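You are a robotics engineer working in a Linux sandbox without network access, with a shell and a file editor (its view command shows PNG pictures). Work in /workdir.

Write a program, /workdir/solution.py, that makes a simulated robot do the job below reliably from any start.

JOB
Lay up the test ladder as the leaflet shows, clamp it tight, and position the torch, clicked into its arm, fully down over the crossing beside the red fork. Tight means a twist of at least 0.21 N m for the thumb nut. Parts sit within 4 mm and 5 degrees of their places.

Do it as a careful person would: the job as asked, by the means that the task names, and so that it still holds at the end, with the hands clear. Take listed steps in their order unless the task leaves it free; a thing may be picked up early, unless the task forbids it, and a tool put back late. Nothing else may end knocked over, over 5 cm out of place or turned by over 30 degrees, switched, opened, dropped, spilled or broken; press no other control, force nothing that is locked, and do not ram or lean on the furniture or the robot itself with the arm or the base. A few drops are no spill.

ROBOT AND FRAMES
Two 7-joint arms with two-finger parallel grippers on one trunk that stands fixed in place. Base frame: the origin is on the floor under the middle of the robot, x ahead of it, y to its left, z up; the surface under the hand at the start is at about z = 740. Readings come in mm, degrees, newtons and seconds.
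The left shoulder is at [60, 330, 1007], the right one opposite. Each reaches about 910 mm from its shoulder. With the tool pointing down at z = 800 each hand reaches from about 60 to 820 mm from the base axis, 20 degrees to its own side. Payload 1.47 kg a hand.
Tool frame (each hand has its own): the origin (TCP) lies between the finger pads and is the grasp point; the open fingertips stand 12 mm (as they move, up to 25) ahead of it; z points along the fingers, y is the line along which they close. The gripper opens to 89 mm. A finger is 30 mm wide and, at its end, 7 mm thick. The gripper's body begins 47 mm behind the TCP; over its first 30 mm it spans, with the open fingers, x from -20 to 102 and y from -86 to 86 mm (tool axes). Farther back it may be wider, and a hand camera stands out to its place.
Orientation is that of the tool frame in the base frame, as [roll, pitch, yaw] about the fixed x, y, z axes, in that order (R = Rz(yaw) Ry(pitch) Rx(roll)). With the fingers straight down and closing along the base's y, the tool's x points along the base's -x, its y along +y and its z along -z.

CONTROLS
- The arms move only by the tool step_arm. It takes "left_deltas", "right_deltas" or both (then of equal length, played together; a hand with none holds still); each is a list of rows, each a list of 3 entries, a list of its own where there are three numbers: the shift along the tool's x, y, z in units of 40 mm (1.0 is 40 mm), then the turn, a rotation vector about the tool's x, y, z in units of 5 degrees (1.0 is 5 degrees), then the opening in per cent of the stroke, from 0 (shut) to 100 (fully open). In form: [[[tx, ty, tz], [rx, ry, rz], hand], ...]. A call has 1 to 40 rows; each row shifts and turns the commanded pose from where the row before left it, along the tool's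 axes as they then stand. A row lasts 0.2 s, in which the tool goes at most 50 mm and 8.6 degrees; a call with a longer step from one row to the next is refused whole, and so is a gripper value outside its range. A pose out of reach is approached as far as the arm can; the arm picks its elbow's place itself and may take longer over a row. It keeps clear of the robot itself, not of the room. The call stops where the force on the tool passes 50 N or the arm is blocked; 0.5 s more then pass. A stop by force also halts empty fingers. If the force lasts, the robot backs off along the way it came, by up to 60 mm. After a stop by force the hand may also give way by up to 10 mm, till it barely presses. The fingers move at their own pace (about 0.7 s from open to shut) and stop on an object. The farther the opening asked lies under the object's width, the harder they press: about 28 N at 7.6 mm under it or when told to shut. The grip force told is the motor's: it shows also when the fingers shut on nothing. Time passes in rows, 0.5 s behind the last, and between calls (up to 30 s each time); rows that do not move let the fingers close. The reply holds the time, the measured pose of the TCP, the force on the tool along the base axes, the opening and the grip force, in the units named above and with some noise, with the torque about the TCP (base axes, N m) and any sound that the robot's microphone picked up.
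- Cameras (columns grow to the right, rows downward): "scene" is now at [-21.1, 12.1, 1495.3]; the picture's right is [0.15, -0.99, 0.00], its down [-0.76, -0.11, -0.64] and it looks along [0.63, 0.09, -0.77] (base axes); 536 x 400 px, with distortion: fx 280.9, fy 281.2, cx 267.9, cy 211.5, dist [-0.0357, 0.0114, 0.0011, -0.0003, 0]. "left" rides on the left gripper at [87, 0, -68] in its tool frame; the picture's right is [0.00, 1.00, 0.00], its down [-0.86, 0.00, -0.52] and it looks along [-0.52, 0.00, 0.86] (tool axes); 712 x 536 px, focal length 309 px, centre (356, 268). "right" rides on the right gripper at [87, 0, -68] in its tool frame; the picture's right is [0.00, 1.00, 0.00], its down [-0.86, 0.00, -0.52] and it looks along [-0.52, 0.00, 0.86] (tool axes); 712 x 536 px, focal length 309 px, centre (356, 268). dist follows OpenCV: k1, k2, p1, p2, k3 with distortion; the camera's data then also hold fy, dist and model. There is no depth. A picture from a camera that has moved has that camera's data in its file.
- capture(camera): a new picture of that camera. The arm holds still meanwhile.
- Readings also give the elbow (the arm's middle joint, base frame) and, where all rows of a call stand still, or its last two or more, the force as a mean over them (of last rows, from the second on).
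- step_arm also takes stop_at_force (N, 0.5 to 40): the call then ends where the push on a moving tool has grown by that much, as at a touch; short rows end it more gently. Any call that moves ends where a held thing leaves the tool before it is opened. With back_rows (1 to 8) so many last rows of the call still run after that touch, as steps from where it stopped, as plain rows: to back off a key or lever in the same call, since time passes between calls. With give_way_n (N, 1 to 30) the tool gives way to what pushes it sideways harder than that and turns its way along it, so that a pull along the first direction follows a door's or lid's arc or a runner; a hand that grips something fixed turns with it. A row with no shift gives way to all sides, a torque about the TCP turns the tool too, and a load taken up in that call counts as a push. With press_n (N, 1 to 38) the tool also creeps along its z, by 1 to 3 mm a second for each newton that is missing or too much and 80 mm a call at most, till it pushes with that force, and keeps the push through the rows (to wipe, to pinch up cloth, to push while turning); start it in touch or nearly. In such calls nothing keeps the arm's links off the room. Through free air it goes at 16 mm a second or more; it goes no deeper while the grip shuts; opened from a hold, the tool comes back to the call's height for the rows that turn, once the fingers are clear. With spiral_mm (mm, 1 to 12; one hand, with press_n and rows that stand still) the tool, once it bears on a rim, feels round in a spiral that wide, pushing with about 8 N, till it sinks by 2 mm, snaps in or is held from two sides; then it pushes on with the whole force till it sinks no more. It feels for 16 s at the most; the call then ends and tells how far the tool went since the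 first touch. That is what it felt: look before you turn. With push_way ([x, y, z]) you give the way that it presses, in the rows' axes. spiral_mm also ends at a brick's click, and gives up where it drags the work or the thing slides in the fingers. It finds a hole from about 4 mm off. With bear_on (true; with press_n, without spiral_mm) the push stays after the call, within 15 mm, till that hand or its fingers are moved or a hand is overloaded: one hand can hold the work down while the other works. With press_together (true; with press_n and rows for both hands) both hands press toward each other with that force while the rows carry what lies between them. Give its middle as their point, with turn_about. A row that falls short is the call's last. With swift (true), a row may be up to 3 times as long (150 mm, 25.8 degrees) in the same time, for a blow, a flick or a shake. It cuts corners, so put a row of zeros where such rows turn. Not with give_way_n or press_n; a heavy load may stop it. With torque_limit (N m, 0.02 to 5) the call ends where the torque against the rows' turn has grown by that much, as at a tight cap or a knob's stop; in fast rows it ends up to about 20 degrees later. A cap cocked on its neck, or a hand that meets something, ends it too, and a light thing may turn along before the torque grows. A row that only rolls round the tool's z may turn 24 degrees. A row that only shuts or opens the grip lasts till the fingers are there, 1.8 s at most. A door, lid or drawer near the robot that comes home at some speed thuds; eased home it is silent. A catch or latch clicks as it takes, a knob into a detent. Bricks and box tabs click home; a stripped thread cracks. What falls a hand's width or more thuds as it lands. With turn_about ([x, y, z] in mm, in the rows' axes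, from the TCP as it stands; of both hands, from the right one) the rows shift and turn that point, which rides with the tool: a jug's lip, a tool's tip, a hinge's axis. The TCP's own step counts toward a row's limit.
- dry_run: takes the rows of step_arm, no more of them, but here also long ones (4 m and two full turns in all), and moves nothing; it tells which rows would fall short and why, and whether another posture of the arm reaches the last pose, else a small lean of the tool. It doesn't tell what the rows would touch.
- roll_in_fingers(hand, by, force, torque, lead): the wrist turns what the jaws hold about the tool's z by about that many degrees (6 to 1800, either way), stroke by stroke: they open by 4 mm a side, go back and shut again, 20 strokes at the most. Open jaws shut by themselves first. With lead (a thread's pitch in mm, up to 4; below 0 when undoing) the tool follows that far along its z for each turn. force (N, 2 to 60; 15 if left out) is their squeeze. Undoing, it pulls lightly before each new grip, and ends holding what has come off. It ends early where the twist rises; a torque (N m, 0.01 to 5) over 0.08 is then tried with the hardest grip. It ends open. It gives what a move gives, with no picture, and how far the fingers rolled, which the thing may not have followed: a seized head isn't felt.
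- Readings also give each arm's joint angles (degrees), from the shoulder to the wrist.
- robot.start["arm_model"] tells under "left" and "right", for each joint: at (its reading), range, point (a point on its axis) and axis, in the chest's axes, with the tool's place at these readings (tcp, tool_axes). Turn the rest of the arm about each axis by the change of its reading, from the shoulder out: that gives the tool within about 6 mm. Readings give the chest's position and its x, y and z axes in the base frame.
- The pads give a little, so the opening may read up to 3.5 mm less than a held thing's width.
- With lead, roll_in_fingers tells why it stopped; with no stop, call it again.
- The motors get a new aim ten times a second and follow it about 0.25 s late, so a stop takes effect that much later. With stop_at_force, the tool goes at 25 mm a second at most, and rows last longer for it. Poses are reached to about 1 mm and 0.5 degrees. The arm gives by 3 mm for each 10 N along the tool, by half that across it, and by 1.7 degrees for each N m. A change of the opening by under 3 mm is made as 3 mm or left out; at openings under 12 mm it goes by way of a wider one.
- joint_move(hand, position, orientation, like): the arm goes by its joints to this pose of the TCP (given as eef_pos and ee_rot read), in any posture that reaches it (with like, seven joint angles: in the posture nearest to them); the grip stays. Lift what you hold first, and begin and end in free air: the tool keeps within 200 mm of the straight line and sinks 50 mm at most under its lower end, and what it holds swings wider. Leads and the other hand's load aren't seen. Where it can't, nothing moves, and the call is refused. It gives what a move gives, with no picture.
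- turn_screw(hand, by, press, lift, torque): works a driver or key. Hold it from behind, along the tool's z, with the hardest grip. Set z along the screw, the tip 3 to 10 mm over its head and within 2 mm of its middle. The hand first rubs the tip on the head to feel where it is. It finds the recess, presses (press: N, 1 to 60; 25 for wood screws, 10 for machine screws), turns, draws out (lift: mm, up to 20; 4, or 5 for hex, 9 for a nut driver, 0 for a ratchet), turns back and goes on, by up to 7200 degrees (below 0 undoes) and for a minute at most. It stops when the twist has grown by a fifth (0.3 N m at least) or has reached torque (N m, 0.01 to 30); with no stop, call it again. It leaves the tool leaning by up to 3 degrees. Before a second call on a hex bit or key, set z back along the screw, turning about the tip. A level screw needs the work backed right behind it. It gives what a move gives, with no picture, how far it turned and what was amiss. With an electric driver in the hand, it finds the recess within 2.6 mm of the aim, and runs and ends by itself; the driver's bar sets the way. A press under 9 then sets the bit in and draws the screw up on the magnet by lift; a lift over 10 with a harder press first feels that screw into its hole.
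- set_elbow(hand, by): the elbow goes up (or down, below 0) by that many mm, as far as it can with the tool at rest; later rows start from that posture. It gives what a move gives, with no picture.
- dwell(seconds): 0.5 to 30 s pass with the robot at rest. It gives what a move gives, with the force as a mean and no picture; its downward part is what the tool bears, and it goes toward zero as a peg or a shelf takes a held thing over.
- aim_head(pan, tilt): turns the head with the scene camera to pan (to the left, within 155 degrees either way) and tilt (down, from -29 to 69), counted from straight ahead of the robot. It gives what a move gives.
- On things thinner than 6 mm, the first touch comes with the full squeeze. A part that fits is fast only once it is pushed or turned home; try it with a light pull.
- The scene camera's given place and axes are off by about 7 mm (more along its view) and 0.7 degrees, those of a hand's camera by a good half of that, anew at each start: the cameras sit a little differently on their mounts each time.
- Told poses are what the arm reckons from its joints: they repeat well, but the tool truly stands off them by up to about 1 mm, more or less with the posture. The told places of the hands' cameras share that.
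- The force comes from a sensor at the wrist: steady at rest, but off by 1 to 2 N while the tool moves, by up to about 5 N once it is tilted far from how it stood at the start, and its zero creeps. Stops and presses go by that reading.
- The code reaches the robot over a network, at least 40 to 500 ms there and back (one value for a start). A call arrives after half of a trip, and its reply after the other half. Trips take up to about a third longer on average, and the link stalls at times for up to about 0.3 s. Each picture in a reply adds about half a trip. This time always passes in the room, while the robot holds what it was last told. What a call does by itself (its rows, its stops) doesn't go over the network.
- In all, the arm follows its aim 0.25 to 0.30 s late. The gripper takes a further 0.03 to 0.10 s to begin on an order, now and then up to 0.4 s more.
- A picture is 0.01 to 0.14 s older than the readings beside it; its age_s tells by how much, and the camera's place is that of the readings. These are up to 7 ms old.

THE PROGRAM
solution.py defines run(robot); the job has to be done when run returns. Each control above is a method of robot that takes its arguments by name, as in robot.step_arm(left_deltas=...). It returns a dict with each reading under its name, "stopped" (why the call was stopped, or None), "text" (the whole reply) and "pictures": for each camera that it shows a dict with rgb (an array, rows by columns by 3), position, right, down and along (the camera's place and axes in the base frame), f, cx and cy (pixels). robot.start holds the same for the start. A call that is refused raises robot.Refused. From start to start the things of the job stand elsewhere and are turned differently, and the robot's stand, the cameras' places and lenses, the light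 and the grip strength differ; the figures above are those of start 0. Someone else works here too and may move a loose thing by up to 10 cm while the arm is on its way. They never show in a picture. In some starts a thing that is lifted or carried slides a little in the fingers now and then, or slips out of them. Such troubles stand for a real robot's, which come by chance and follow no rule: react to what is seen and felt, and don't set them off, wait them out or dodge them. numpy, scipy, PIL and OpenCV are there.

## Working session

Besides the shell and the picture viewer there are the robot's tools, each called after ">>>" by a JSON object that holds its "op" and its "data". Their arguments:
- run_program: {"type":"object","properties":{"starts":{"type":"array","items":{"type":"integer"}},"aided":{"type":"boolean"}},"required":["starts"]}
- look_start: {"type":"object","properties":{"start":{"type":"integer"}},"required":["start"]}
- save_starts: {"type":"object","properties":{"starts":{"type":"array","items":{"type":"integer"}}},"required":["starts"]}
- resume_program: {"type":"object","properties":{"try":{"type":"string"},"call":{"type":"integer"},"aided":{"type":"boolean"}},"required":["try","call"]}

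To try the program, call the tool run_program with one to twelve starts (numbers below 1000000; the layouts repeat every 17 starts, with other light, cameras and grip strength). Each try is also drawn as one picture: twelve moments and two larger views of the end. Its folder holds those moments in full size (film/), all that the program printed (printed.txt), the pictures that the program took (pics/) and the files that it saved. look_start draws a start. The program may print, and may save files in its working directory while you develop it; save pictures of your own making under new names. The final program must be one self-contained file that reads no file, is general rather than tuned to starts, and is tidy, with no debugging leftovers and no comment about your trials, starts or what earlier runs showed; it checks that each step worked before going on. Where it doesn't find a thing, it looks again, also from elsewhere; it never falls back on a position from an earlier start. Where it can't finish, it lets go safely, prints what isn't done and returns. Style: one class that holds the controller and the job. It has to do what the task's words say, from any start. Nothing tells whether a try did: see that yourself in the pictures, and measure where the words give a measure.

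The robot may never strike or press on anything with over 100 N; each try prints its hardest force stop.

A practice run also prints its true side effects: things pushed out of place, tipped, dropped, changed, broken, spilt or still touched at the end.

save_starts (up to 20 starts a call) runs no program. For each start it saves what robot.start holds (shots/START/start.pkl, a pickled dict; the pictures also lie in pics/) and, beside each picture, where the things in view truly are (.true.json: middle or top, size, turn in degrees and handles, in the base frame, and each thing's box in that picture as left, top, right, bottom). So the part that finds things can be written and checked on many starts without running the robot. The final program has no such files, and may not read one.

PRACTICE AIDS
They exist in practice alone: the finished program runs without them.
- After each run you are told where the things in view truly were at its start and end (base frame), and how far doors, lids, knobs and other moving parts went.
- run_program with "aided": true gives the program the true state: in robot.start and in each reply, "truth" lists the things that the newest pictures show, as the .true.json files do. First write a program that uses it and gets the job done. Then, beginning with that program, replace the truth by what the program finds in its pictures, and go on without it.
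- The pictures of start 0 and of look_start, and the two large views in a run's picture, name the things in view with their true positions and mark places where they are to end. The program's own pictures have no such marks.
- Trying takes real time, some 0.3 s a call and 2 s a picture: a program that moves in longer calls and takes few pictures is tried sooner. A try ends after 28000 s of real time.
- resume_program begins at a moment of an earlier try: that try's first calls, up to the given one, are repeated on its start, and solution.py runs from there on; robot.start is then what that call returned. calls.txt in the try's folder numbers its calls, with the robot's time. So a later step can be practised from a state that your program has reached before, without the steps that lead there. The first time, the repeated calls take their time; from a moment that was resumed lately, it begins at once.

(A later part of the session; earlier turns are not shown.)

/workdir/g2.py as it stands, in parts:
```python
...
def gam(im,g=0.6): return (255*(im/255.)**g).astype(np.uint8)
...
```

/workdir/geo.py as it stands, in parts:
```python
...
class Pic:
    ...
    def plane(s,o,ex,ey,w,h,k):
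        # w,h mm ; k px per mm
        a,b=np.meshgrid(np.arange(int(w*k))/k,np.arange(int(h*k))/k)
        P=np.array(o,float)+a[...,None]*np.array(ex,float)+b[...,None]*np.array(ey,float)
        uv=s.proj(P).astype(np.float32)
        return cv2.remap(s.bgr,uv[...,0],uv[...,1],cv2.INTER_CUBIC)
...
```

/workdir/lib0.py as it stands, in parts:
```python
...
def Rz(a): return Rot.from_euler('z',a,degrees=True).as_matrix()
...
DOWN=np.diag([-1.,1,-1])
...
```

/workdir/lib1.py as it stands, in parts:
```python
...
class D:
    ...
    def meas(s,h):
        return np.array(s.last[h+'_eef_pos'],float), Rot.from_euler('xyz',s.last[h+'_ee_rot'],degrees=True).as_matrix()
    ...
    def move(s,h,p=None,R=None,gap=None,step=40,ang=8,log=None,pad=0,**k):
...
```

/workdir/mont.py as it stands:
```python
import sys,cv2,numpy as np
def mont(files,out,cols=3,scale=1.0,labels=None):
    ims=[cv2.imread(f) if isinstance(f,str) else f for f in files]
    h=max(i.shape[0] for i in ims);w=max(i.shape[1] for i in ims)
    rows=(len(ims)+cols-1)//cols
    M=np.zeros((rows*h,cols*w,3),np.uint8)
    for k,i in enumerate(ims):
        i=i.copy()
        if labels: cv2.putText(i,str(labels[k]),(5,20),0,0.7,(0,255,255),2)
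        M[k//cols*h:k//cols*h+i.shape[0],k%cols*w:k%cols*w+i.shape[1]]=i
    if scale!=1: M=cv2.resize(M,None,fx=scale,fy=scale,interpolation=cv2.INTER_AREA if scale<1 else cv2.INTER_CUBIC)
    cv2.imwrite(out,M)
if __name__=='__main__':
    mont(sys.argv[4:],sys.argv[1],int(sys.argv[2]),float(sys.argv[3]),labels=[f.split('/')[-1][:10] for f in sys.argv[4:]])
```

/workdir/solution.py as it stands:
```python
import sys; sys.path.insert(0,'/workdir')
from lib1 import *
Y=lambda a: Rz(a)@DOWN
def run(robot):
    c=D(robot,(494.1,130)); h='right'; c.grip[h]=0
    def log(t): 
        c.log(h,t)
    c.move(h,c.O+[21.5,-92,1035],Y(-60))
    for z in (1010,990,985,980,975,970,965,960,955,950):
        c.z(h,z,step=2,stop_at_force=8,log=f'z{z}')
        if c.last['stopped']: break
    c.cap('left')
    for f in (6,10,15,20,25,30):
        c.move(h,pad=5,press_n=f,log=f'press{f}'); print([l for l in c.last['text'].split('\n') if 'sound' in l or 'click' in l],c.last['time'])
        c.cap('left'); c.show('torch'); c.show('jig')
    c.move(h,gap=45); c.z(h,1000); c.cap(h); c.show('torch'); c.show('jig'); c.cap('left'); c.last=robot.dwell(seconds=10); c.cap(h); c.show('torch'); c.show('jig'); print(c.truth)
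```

```bash
cd /workdir; ls runs/009_start10/pics/*.png | xargs -n1 basename | tr '\n' ' '; ls runs/008_start8/pics/*.png | xargs -n1 basename | tr '\n' ' '; ls runs/006_start8/pics/*.png | xargs -n1 basename | tr '\n' ' '; python3 -c "
from mont import mont
import glob
f=sorted(glob.glob('runs/009_start10/pics/*.png'))[3:]
print(len(f))
f=f[::max(1,len(f)//6)][:5]+[f[-1]]
mont(f,'v/a.png',2,1.0,labels=[x[-13:-4] for x in f])
"
```

```text
000_left.png 000_right.png 000_scene.png 076_left.png 081_left.png 086_left.png 094_left.png 099_left.png 104_left.png 120_right.png 126_right.png 137_right.png 143_right.png 153_right.png 159_right.png 169_right.png 175_right.png 185_right.png 190_right.png 201_right.png 206_right.png 215_left.png 219_left.png 220_scene.png 000_left.png 000_right.png 000_scene.png 009_right.png 024_right.png 032_right.png 035_right.png 043_right.png 049_right.png 053_right.png 063_left.png 071_left.png 074_left.png 082_right.png 083_scene.png 000_left.png 000_right.png 000_scene.png 017_right.png 023_right.png 029_right.png 035_right.png 041_right.png 047_right.png 057_right.png 063_right.png 069_right.png 075_right.png 081_right.png 087_right.png 093_right.png 099_right.png 105_right.png 112_left.png 116_left.png 120_left.png 123_left.png 127_left.png 130_left.png 134_left.png 21
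```

View /workdir/v/a.png

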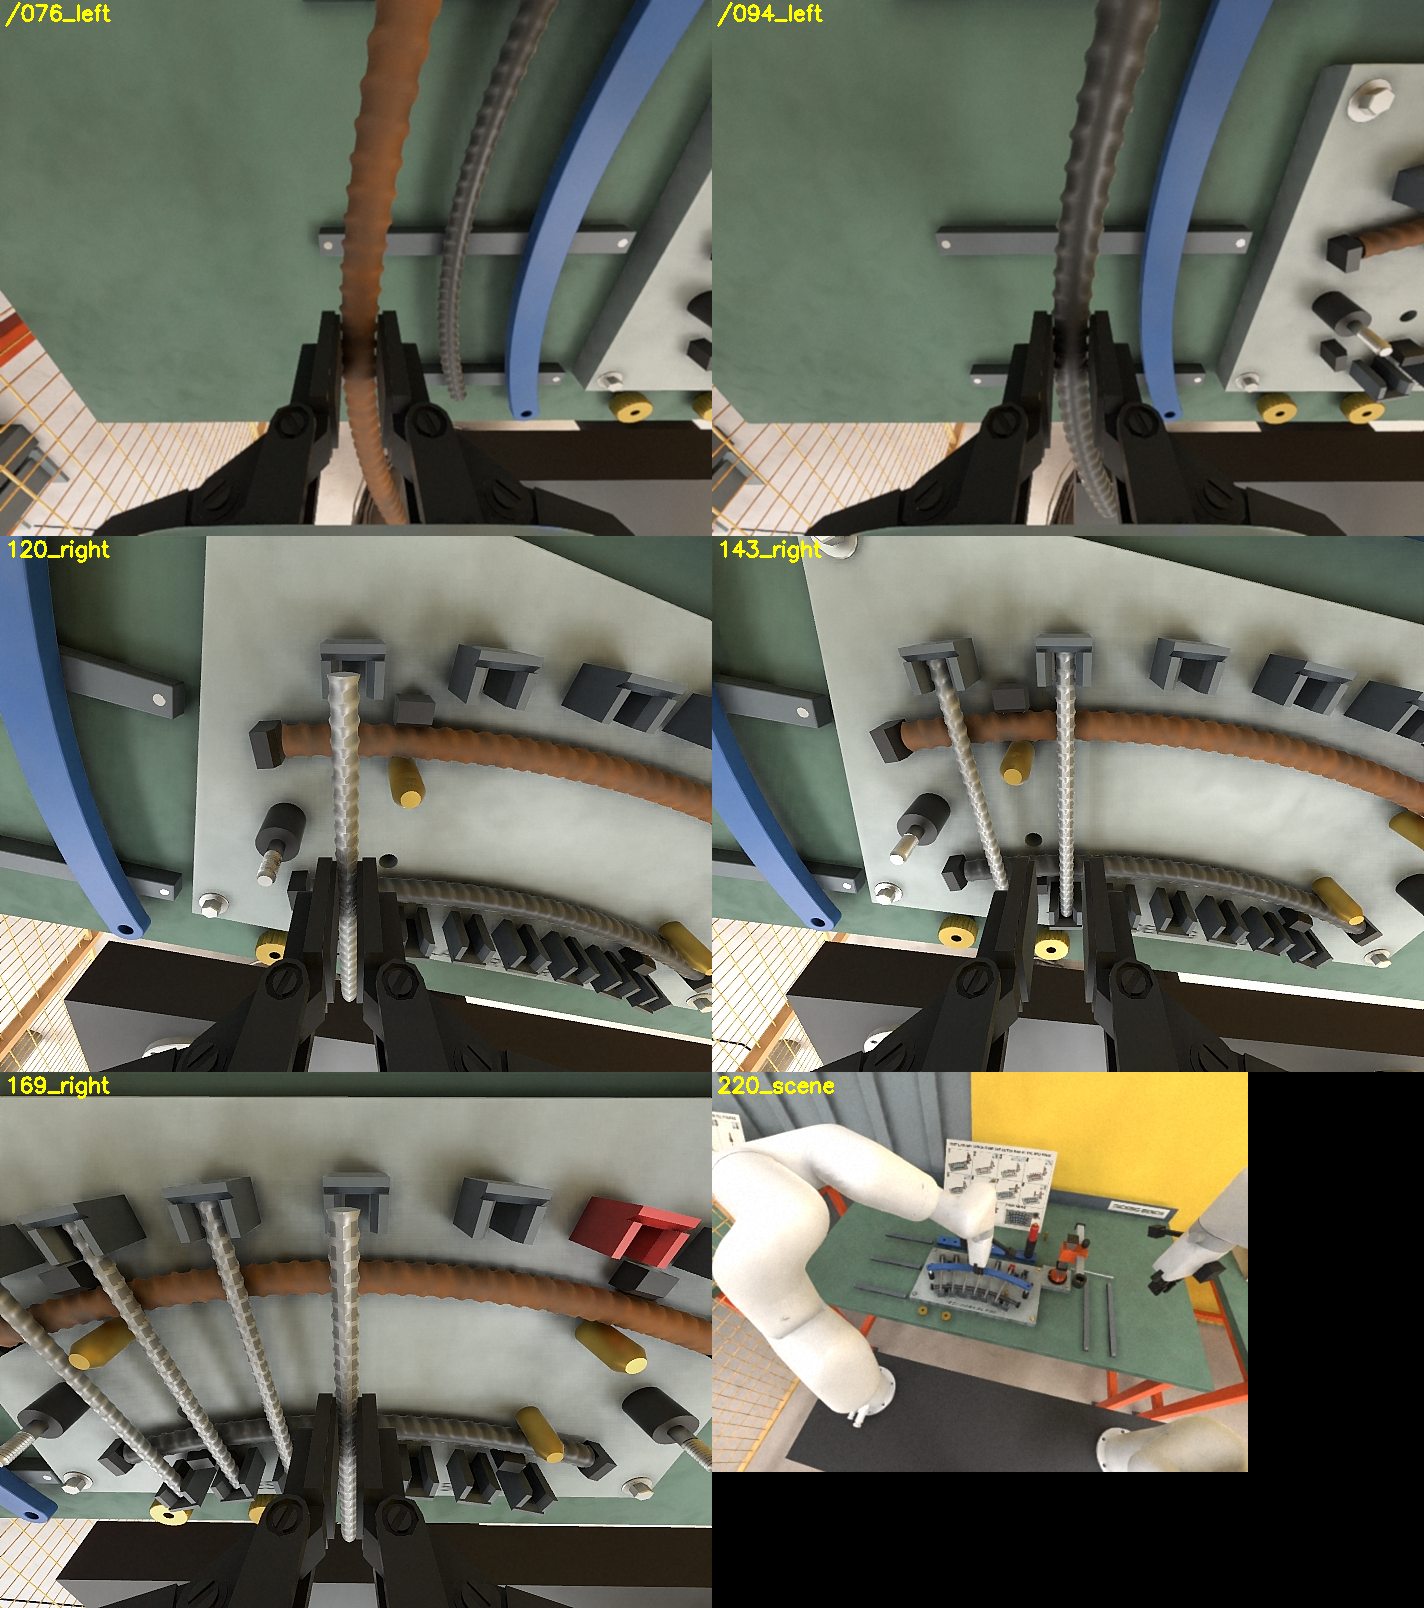

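```bash
cd /workdir; python3 -c "
from mont import mont
import glob
f=['runs/006_start8/pics/%s_left.png'%n for n in (112,116,120,123,127,134)]
mont(f,'v/a.png',2,1.0,labels=[x[-13:-4] for x in f])
"; cat runs/006_start8/solution.py | tail -30; tail -12 runs/006_start8/printed.txt; cat runs/006_start8/pics/112_left.json
```

```text
    R=Rz(-20)@DOWN
    c.move(h,O+[-35,-30,100],R)
    for i in range(2):
        c.last=robot.dwell(seconds=0.5); print(c.last['right_eef_pos'],c.last['right_ee_rot'])
    for i in range(2):
        c.last=robot.step_arm(right_deltas=[[[0,0,0],[0,0,0],100]]); print(c.last['right_eef_pos'],c.last['right_ee_rot'])
    for i in range(3): c.move(h,O+[-35,-30,100],R)
    R=DOWN
    for g in (100,70,45,30,16,0):
        c.move(h,O+[-35,-30,35],R,g=g)
        c.last=robot.step_arm(right_deltas=[[[0,0,0],[0,0,0],g]]*4)
        c.cap(h)
        c.last=robot.step_arm(right_deltas=[[[0,0,1.5/40],[0,0,0],g]]*20,stop_at_force=4)
        print(g,c.last['stopped'],c.last['right_eef_pos'],c.last['right_ft_force'],c.last['right_finger_gap'])
        c.move(h,O+[-35,-30,35],R)
    print(c.last['text'])
    c.move(h,O+[-35,-30,120],R,g=100)
    for yaw,pitch,d,T in ((0,0,150,[60,-50,20]),(0,20,150,[60,-50,20]),(-70,0,150,[50,-130,20]),(-90,-15,170,[-50,-150,20]),(-90,15,150,[-70,-150,20]),(-180,0,150,[-90,-30,20]),(-130,0,160,[-90,-100,20]),(0,-20,170,[0,-10,10]),(0,-20,170,[120,0,20])):
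        R=Rz(yaw)@Ry(pitch)@DOWN
        p=lookat(O+T,d,R); p[2]=max(p[2],835)
        c.move(h,[*c.meas(h)[0][:2],880])
        c.move(h,[*p[:2],880],R)
        c.move(h,p,R); c.last=robot.dwell(seconds=0.5); c.cap(h)
    # gripper seen from the other hand
    c.move(h,[400,-100,950],DOWN)
    c.move('left',[420,300,1000],Rz(90)@DOWN)
    RL=Rz(90)@Ry(0)@DOWN
    r=robot.joint_move(hand='left',position=[420,170,1030],orientation=list(Rot.from_matrix(Rz(-90)@Ry(-55)@DOWN).as_euler('xyz',degrees=True))); c.last=r; print(r['text'])
    for yaw,g in ((0,100),(0,16),(-90,100),(-90,45),(-90,16),(-90,0),(-180,16)):
        c.move(h,[400,-150,900],Rz(yaw)@DOWN,g=g); c.last=robot.step_arm(right_deltas=[[[0,0,0],[0,0,0],g]]*4); print(c.last['right_eef_pos'],c.last['right_ee_rot'],c.last['right_finger_gap']); c.cap('left')
right -> [ 400 -150  900] err [-0.3  0.  -1.2] 0.2 F [0.0, 0.0, 0.3] gap 14.4 t 139.9
[399.7, -150.0, 898.8] [-179.9, 0.1, 179.9] 14.4
right -> [ 400 -150  900] err [-0.7  0.1  0.1] 0.1 F [0.1, 0.3, 0.0] gap 88.9 t 145.4
[399.3, -149.9, 900.2] [180.0, 0.1, 90.0] 88.9
right -> [ 400 -150  900] err [ 0.5 -0.1  0.3] 0.4 F [0.2, 0.2, 0.1] gap 40.3 t 149.1
[400.5, -150.1, 900.3] [-180.0, -0.4, 90.0] 40.3
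right -> [ 400 -150  900] err [-0.7  0.2 -0.8] 0.1 F [0.3, 0.6, 0.0] gap 14.4 t 152.3
[399.3, -149.8, 899.2] [180.0, 0.1, 90.0] 14.4
right -> [ 400 -150  900] err [0.4 0.2 0.5] 0.1 F [0.1, 0.0, 0.0] gap 0.0 t 155.7
[400.4, -149.8, 900.5] [180.0, 0.1, 90.0] 0.0
right -> [ 400 -150  900] err [0.2 0.  0.6] 0.2 F [0.0, 0.1, 0.3] gap 14.0 t 161.3
[400.1, -150.1, 900.6] [-179.9, 0.1, 0.2] 14.0
{"position": [420.4, 275.8, 998.8], "right": [1.0, -0.0007, 0.0023], "down": [-0.0024, -0.0677, 0.9977], "along": [-0.0006, -0.9977, -0.0676], "f": 309.3, "cx": 356.0, "cy": 268.0, "age_s": 0.021}
```

View /workdir/v/a.png

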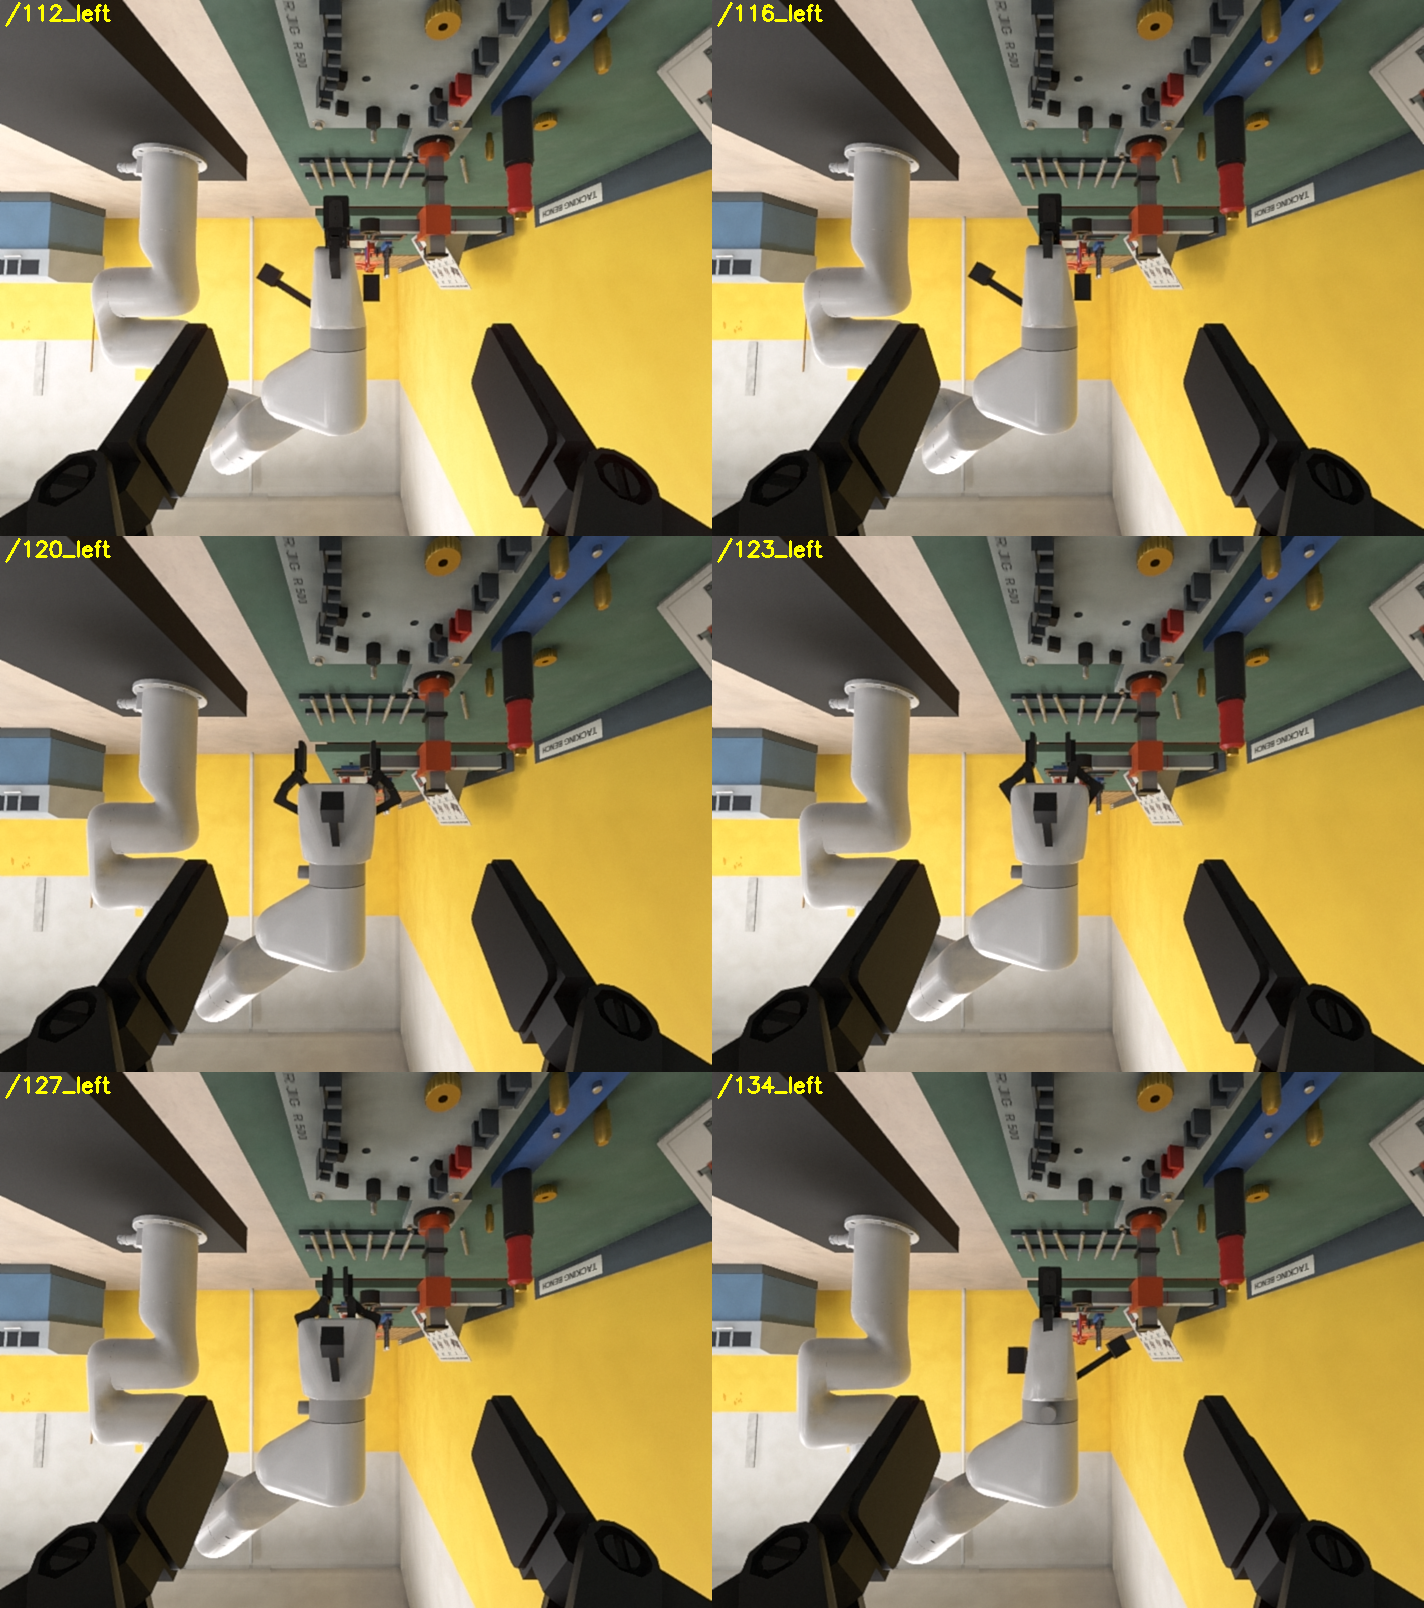

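```bash
cd /workdir; cat > t1.py <<'E'
from g2 import *
ims=[]
for n in (116,120,127):
    p=Pic(f'runs/006_start8/pics/{n}_left.png');k=2.2
    im=gam(p.plane([400-170,-150,900+330],[1,0,0],[0,0,-1],290,370,k),0.7)
    ov=im.copy()
    for x in range(-160,121,20):
        c=int((x+170)*k);cv2.line(ov,(c,0),(c,im.shape[0]),(255,0,255),1);cv2.putText(im,str(x),(c-10,12),0,0.33,(0,0,255),1)
    for z in range(-40,331,20):
        r=int((330-z)*k);cv2.line(ov,(0,r),(im.shape[1],r),(255,0,255),1);cv2.putText(im,str(z),(0,r),0,0.4,(0,0,255),1)
    ims.append(cv2.addWeighted(im,0.8,ov,0.2,0))
mont(ims,'v/a.png',3)
E
python3 t1.py
cat > solution.py <<'E'
import sys; sys.path.insert(0,'/workdir')
from lib1 import *
def run(robot):
    d=D(robot,(444.1,130)); h='right'
    d.move('left',[350,450,1080])
    O=d.O
    for yaw,gap,depths in ((-180,22,(2,5,10,15,20,25,30,36,42,50,60,70,85,100,130)),(-180,44,(2,10,20,30,42,60,85,100)),(-90,14,(2,10,20,36,50,65,80,100,120,150))):
        R=Rz(yaw)@DOWN
        if yaw==-90: R=Rz(-90)@DOWN
        d.z(h,1020); 
        if yaw==-180: d.move(h,O+[61,-330,1020],Rz(-90)@DOWN)
        d.move(h,O+[61,-400,1020],R,gap=gap,pad=3)
        for dep in depths:
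            a=np.arccos((gap/2-9)/55); tip=-29.9+55*np.sin(a)
            ext=(gap/2+14+0.75*dep if dep<70 else 90) if yaw==-180 else 25+0.3*dep
            y0=-277-ext-8
            if dep>28: y0=min(y0,-345)
            d.move(h,O+[61,y0,d.cmd[h][0][2]]); d.move(h,O+[61,y0,951-dep+tip],pad=1)
            d.move(h,O+[61,-270,951-dep+tip],step=2.5,stop_at_force=2)
            q=d.meas(h)[0]-O
            print('PROBE',yaw,gap,dep,np.round(q,1),d.last['right_ft_force'])
            d.move(h,O+[61,y0,951-dep+tip])
        d.move(h,O+[61,-420,d.cmd[h][0][2]])
E
echo ok
```

```text
ok
```

View /workdir/v/a.png

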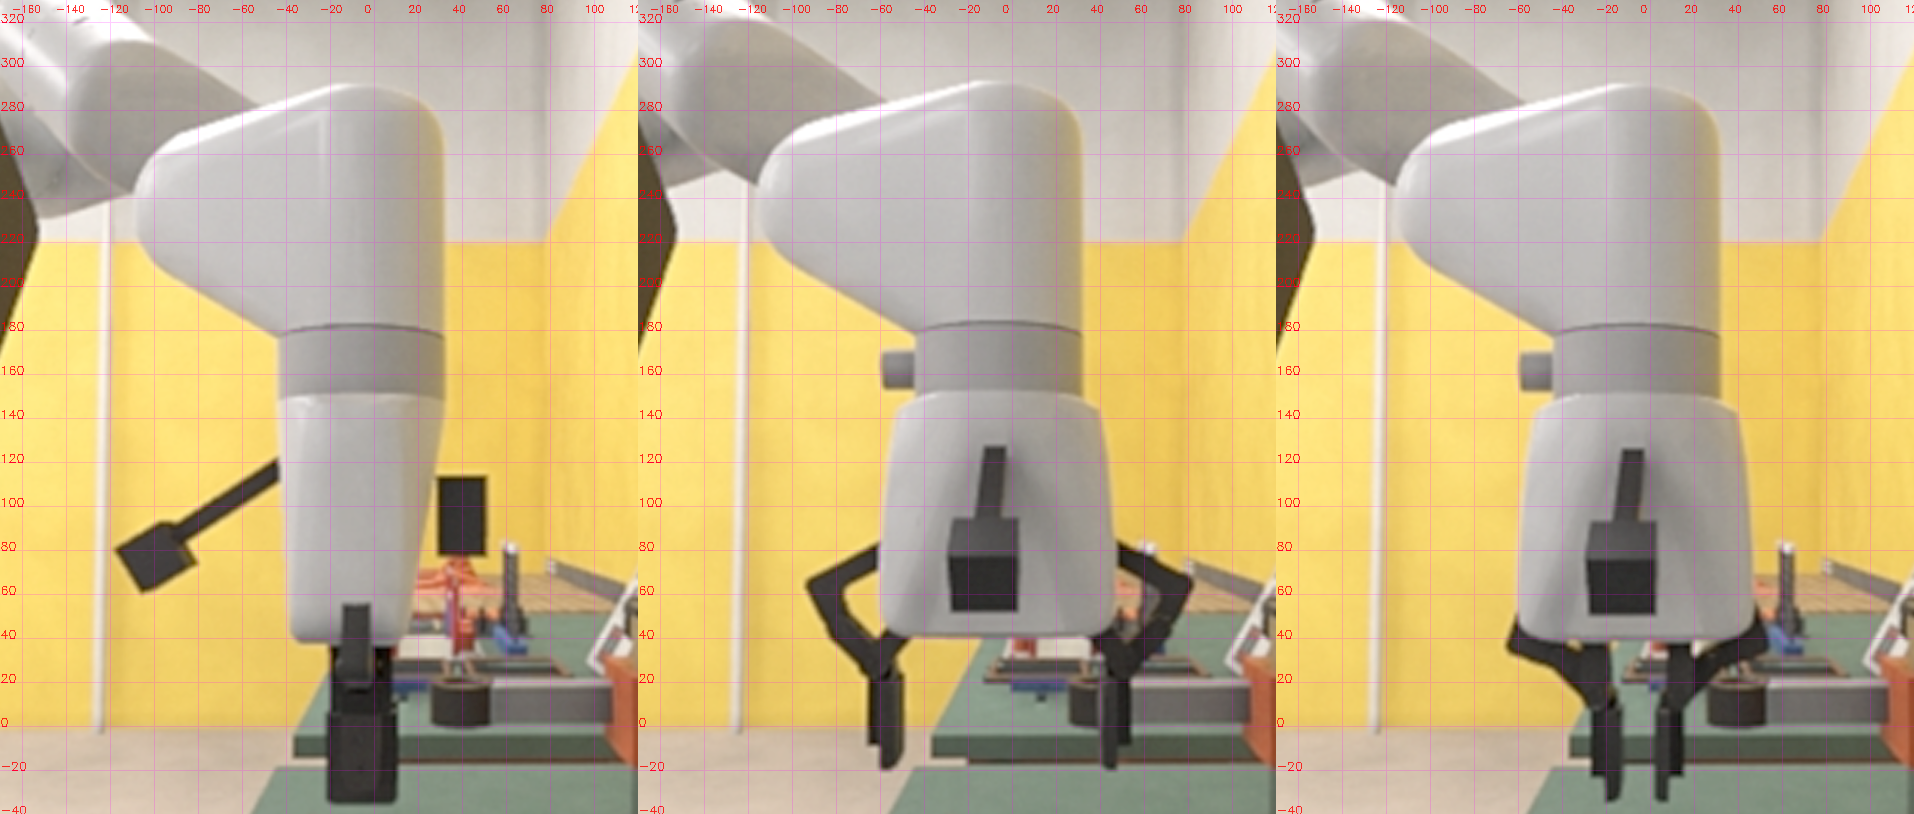

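>>> {"op": "run_program", "data": {"starts": [13], "aided": true}}

```text
start 13: the program ran to its end; ended at 199 s after 144 calls; force stops 2, the hardest at 68 N; side effects: none; picture: runs/015_start13/film.png
truly, at the start (base frame, mm): locating pin middle [632.0, 346.0, 763.0], turned 85.0 degrees; locating pin middle [640.0, -27.0, 763.0], turned 133.0 degrees; locating pin middle [656.0, -115.0, 763.0], turned 113.0 degrees; locating pin middle [285.0, 180.0, 763.0], turned -80.0 degrees; long curved bar middle [440.0, 515.0, 759.0], turned 0.0 degrees; short curved bar middle [441.0, 616.0, 747.0], turned 165.0 degrees; ladder rung middle [269.0, -209.0, 753.0], turned -8.0 degrees; ladder rung middle [325.0, -301.0, 756.0], turned -3.0 degrees; ladder rung middle [369.0, -287.0, 756.0], turned 2.0 degrees; ladder rung middle [396.0, -278.0, 756.0], turned 0.0 degrees; ladder rung middle [420.0, -252.0, 756.0], turned 1.0 degrees; ladder rung middle [556.0, -302.0, 744.0], turned 3.0 degrees; ladder rung middle [599.0, -235.0, 744.0], turned -4.0 degrees; clamp strap middle [440.0, 396.0, 757.0], turned 0.0 degrees; thumb nut middle [572.0, -95.0, 748.0], turned -106.0 degrees; thumb nut middle [673.0, -70.0, 748.0], turned 15.0 degrees
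truly, at the end (base frame, mm): locating pin middle [632.0, 346.0, 763.0], turned 85.0 degrees; locating pin middle [640.0, -27.0, 763.0], turned 133.0 degrees; locating pin middle [656.0, -115.0, 763.0], turned 113.0 degrees; locating pin middle [285.0, 180.0, 763.0], turned -80.0 degrees; long curved bar middle [440.0, 515.0, 759.0], turned 0.0 degrees; short curved bar middle [441.0, 616.0, 747.0], turned 165.0 degrees; ladder rung middle [269.0, -209.0, 753.0], turned -8.0 degrees; ladder rung middle [325.0, -301.0, 756.0], turned -3.0 degrees; ladder rung middle [369.0, -287.0, 756.0], turned 2.0 degrees; ladder rung middle [396.0, -278.0, 756.0], turned 0.0 degrees; ladder rung middle [420.0, -252.0, 756.0], turned 1.0 degrees; ladder rung middle [556.0, -302.0, 744.0], turned 3.0 degrees; ladder rung middle [599.0, -235.0, 744.0], turned -4.0 degrees; clamp strap middle [440.0, 396.0, 757.0], turned 0.0 degrees; thumb nut middle [572.0, -95.0, 748.0], turned -106.0 degrees; thumb nut middle [673.0, -70.0, 748.0], turned 15.0 degrees
n the tool changed by as much as was asked; the
PROBE -90 14 36 [  60.6 -324.5  940.7] [-0.8, -0.4, -0.2]
 r [  61.3 -325.1  925.4] e [  0.3 -55.1  -0.7] F [-0.7, 0.1, -0.1] T [-0.02, -0.03, 0.02] gap 14.0 0.5 stopped in row 10 (right hand): the force on the tool changed by as much as was asked; the
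PROBE -90 14 50 [  61.3 -325.1  925.4] [-0.7, 0.1, -0.1]
 r [  60.9 -330.4  911.9] e [ -0.1 -60.4   0.8] F [-0.2, -0.7, 0.0] T [0.0, -0.05, 0.0] gap 13.7 0.1 stopped in row 8 (right hand): the force on the tool changed by as much as was asked; the 
PROBE -90 14 65 [  60.9 -330.4  911.9] [-0.2, -0.7, 0.0]
 r [  61.3 -330.3  896. ] e [  0.3 -60.3  -0.1] F [-0.2, -0.7, 0.0] T [-0.04, -0.03, 0.01] gap 13.7 0.0 stopped in row 8 (right hand): the force on the tool changed by as much as was asked; the 
PROBE -90 14 80 [  61.3 -330.3  896. ] [-0.2, -0.7, 0.0]
 r [  62.5 -342.7  882.2] e [1.5 2.3 6.1] F [-2.1, 0.9, 9.4] T [0.81, -0.05, 0.18] gap 13.7 0.1 
 r [  62.2 -342.7  881.9] e [  1.2 -72.7   5.8] F [-0.3, 0.0, -0.3] T [-0.02, -0.05, 0.0] gap 13.7 0.0 stopped in row 3 (right hand): the force on the tool changed by as much as was asked; the 
PROBE -90 14 100 [  62.2 -342.7  881.9] [-0.3, 0.0, -0.3]
 r [  62.9 -342.   881. ] e [1.9 3.  4.9] F [0.5, 3.8, 6.8] T [0.34, 0.1, -0.12] gap 13.7 0.0 
 r [  65.4 -340.1  874.8] e [ 4.4  5.9 18.7] F [-5.9, 6.9, 34.1] T [2.44, 0.09, 0.41] gap 13.7 0.0 
 r [  64.9 -339.6  873.6] e [  3.9 -69.6  17.5] F [-0.1, -0.1, -0.7] T [-0.01, -0.03, 0.01] gap 13.7 0.1 stopped in row 2 (right hand): the force on the tool changed by as much as was asked; the 
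PROBE -90 14 120 [  64.9 -339.6  873.6] [-0.1, -0.1, -0.7]
 r [  66.7 -338.   871.9] e [ 5.7  8.  15.8] F [-0.1, 10.8, 20.5] T [0.88, 0.34, -0.18] gap 13.7 0.1 
 r [  65.9 -350.4  867.4] e [ 4.9  4.6 41.3] F [0.0, 0.7, -0.1] T [-0.07, -0.05, -0.01] gap 13.7 0.1 stopped in row 3 (right hand): the force on the tool passed its limit at 68 N (the reading stops so far:1, the hardest at 68 N
 r [  66.  -351.3  867.8] e [  5.  -81.3  41.7] F [-0.3, 0.0, 0.2] T [0.0, -0.05, 0.0] gap 13.7 0.0 stopped in row 3 (right hand): the force on the tool changed by as much as was asked; the  stops so far:1, the hardest at 68 N
PROBE -90 14 150 [  66.  -351.3  867.8] [-0.3, 0.0, 0.2]
 r [  72.1 -342.9  863.1] e [11.1 12.1 37. ] F [0.2, 0.7, -0.8] T [-0.07, -0.02, -0.01] gap 13.7 0.1 stopped in row 2 (right hand): the force on the tool passed its limit at 53 N (the reading stops so far:2, the hardest at 68 N
```

```bash
cd /workdir; grep PROBE runs/014_start13/printed.txt; tail -1 runs/014_start13/calls.txt
```

```text
grep: runs/014_start13/printed.txt: No such file or directory
tail: cannot open 'runs/014_start13/calls.txt' for reading: No such file or directory
```

```bash
cd /workdir; grep PROBE runs/015_start13/printed.txt; tail -1 runs/015_start13/calls.txt; for r in runs/0*; do echo $r $(stat -c %y $r/solution.py | cut -c12-19) $(stat -c %y $r/printed.txt | cut -c12-19) $(tail -1 $r/calls.txt) $(ls $r/pics/*.png | wc -l); done
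```

```text
PROBE -180 22 2 [  61.3 -311.5  975.9] [-1.4, 0.1, 3.0]
PROBE -180 22 5 [  61.4 -311.5  974.1] [-0.6, -1.0, 1.9]
PROBE -180 22 10 [  61.4 -303.2  964. ] [-0.6, -1.4, 2.9]
PROBE -180 22 15 [  60.6 -319.1  962.6] [-0.3, -0.3, 0.6]
PROBE -180 22 20 [  62.2 -316.8  959.3] [-1.1, -0.7, 3.2]
PROBE -180 22 25 [  61.  -331.1  950.4] [-0.1, -0.3, 0.5]
PROBE -180 22 30 [  61.2 -337.3  946.2] [-0.2, -1.3, 0.0]
PROBE -180 22 36 [  61.1 -337.4  939.7] [0.0, -0.8, -0.3]
PROBE -180 22 42 [  60.7 -337.5  934. ] [-0.2, -1.1, 0.1]
PROBE -180 22 50 [  61.  -337.5  926.2] [0.2, -1.1, 0.1]
PROBE -180 22 60 [  61.  -337.3  916.1] [0.3, -1.0, -0.3]
PROBE -180 22 70 [  61.2 -345.   905.7] [-0.1, -1.0, 0.7]
PROBE -180 22 85 [  60.4 -368.6  891.5] [-0.2, -0.5, 0.9]
PROBE -180 22 100 [  60.8 -372.9  875.4] [0.0, -0.9, 0.1]
PROBE -180 22 130 [  60.8 -375.9  845.5] [0.5, -1.6, -0.1]
PROBE -180 44 2 [  61.5 -307.7  973.6] [0.2, -0.8, 0.4]
PROBE -180 44 10 [  60.6 -315.   964.1] [0.3, -0.9, 0.1]
PROBE -180 44 20 [  61.  -333.9  955.1] [-0.3, 0.2, 0.6]
PROBE -180 44 30 [  61.3 -345.4  944.9] [-1.0, -1.9, 0.9]
PROBE -180 44 42 [  61.  -348.1  931.7] [0.3, -1.0, -0.1]
PROBE -180 44 60 [  61.  -348.1  914.4] [-0.1, -0.5, -0.1]
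PROBE -180 44 85 [  61.5 -372.5  889.9] [-0.2, -0.2, 0.6]
PROBE -180 44 100 [  62.  -376.   878.7] [-0.4, 0.1, 0.1]
PROBE -90 14 2 [  61.8 -294.3  974.9] [-0.1, -0.7, 0.1]
PROBE -90 14 10 [  60.5 -294.4  965.5] [-0.1, -0.8, -0.1]
PROBE -90 14 20 [  61.3 -294.4  955.7] [-0.2, -0.8, -0.2]
PROBE -90 14 36 [  60.6 -324.5  940.7] [-0.8, -0.4, -0.2]
PROBE -90 14 50 [  61.3 -325.1  925.4] [-0.7, 0.1, -0.1]
PROBE -90 14 65 [  60.9 -330.4  911.9] [-0.2, -0.7, 0.0]
PROBE -90 14 80 [  61.3 -330.3  896. ] [-0.2, -0.7, 0.0]
PROBE -90 14 100 [  62.2 -342.7  881.9] [-0.3, 0.0, -0.3]
PROBE -90 14 120 [  64.9 -339.6  873.6] [-0.1, -0.1, -0.7]
PROBE -90 14 150 [  66.  -351.3  867.8] [-0.3, 0.0, 0.2]
144 198.6 s step_arm
runs/002_start0 10:00:44 10:01:14 17 22.9 s capture 12
runs/003_start0 10:02:54 10:03:33 25 27.5 s step_arm 14
runs/004_start1 10:04:34 10:05:13 25 26.0 s step_arm 14
runs/005_start8 10:06:50 10:09:06 74 118.3 s capture 30
runs/006_start8 10:12:45 10:15:29 111 163.2 s capture 25
runs/007_start8 10:20:22 10:21:12 35 64.0 s step_arm 3
runs/008_start8 10:22:28 10:24:21 66 110.9 s capture 15
runs/009_start10 10:26:49 10:32:16 185 295.8 s capture 24
runs/010_start10 10:33:45 10:43:00 230 491.5 s capture 14
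runs/011_start10 10:44:53 10:52:23 230 635.2 s step_arm 6
runs/012_start10 10:53:53 11:01:44 292 709.3 s capture 9
runs/013_start10 11:04:00 11:06:40 321 754.9 s capture 10
runs/015_start13 11:26:28 11:29:05 144 198.6 s step_arm 3
```

```bash
cd /workdir; cat > solution.py <<'E'
import sys; sys.path.insert(0,'/workdir')
from lib1 import *
import time,os
def run(robot):
    print('T0',time.time(),os.getpid(),os.cpu_count())
    T=robot.start['truth']; T=T['things'] if isinstance(T,dict) else T
    s=[t for t in T if 'strap' in t['name']][0]['centre']
    d=D(robot,(s[0]+4.1,s[1]-266)); h='right'
    O=d.O
    gap={444:16,494:30,544:44}[int(round(O[0]))]
    d.z(h,1020); d.move(h,O+[-40,-260,1020],Rz(-90)@DOWN,gap=gap,pad=3)
    for dep in (2,5,8,11,13,15,18,22,30,40,48,54,60,66,72):
        a=np.arccos((gap/2-9)/55); tip=-29.9+55*np.sin(a)
        ext=gap/2+20 if dep<42 else 75
        x0=44-ext-4
        d.move(h,O+[x0,-260,951-dep+tip],pad=1)
        d.move(h,O+[50,-260,951-dep+tip],step=2.5,stop_at_force=2)
        q=d.meas(h)[0]-O
        print('PROBE',gap,dep,'ext',round(44-q[0]-gap/2,1),'dep',round(951+tip-q[2],1),d.last['right_ft_force'],d.last['right_finger_gap'])
        d.move(h,O+[x0,-260,951-dep+tip])
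    print('T1',time.time())
E
```

```text
(no output)
```

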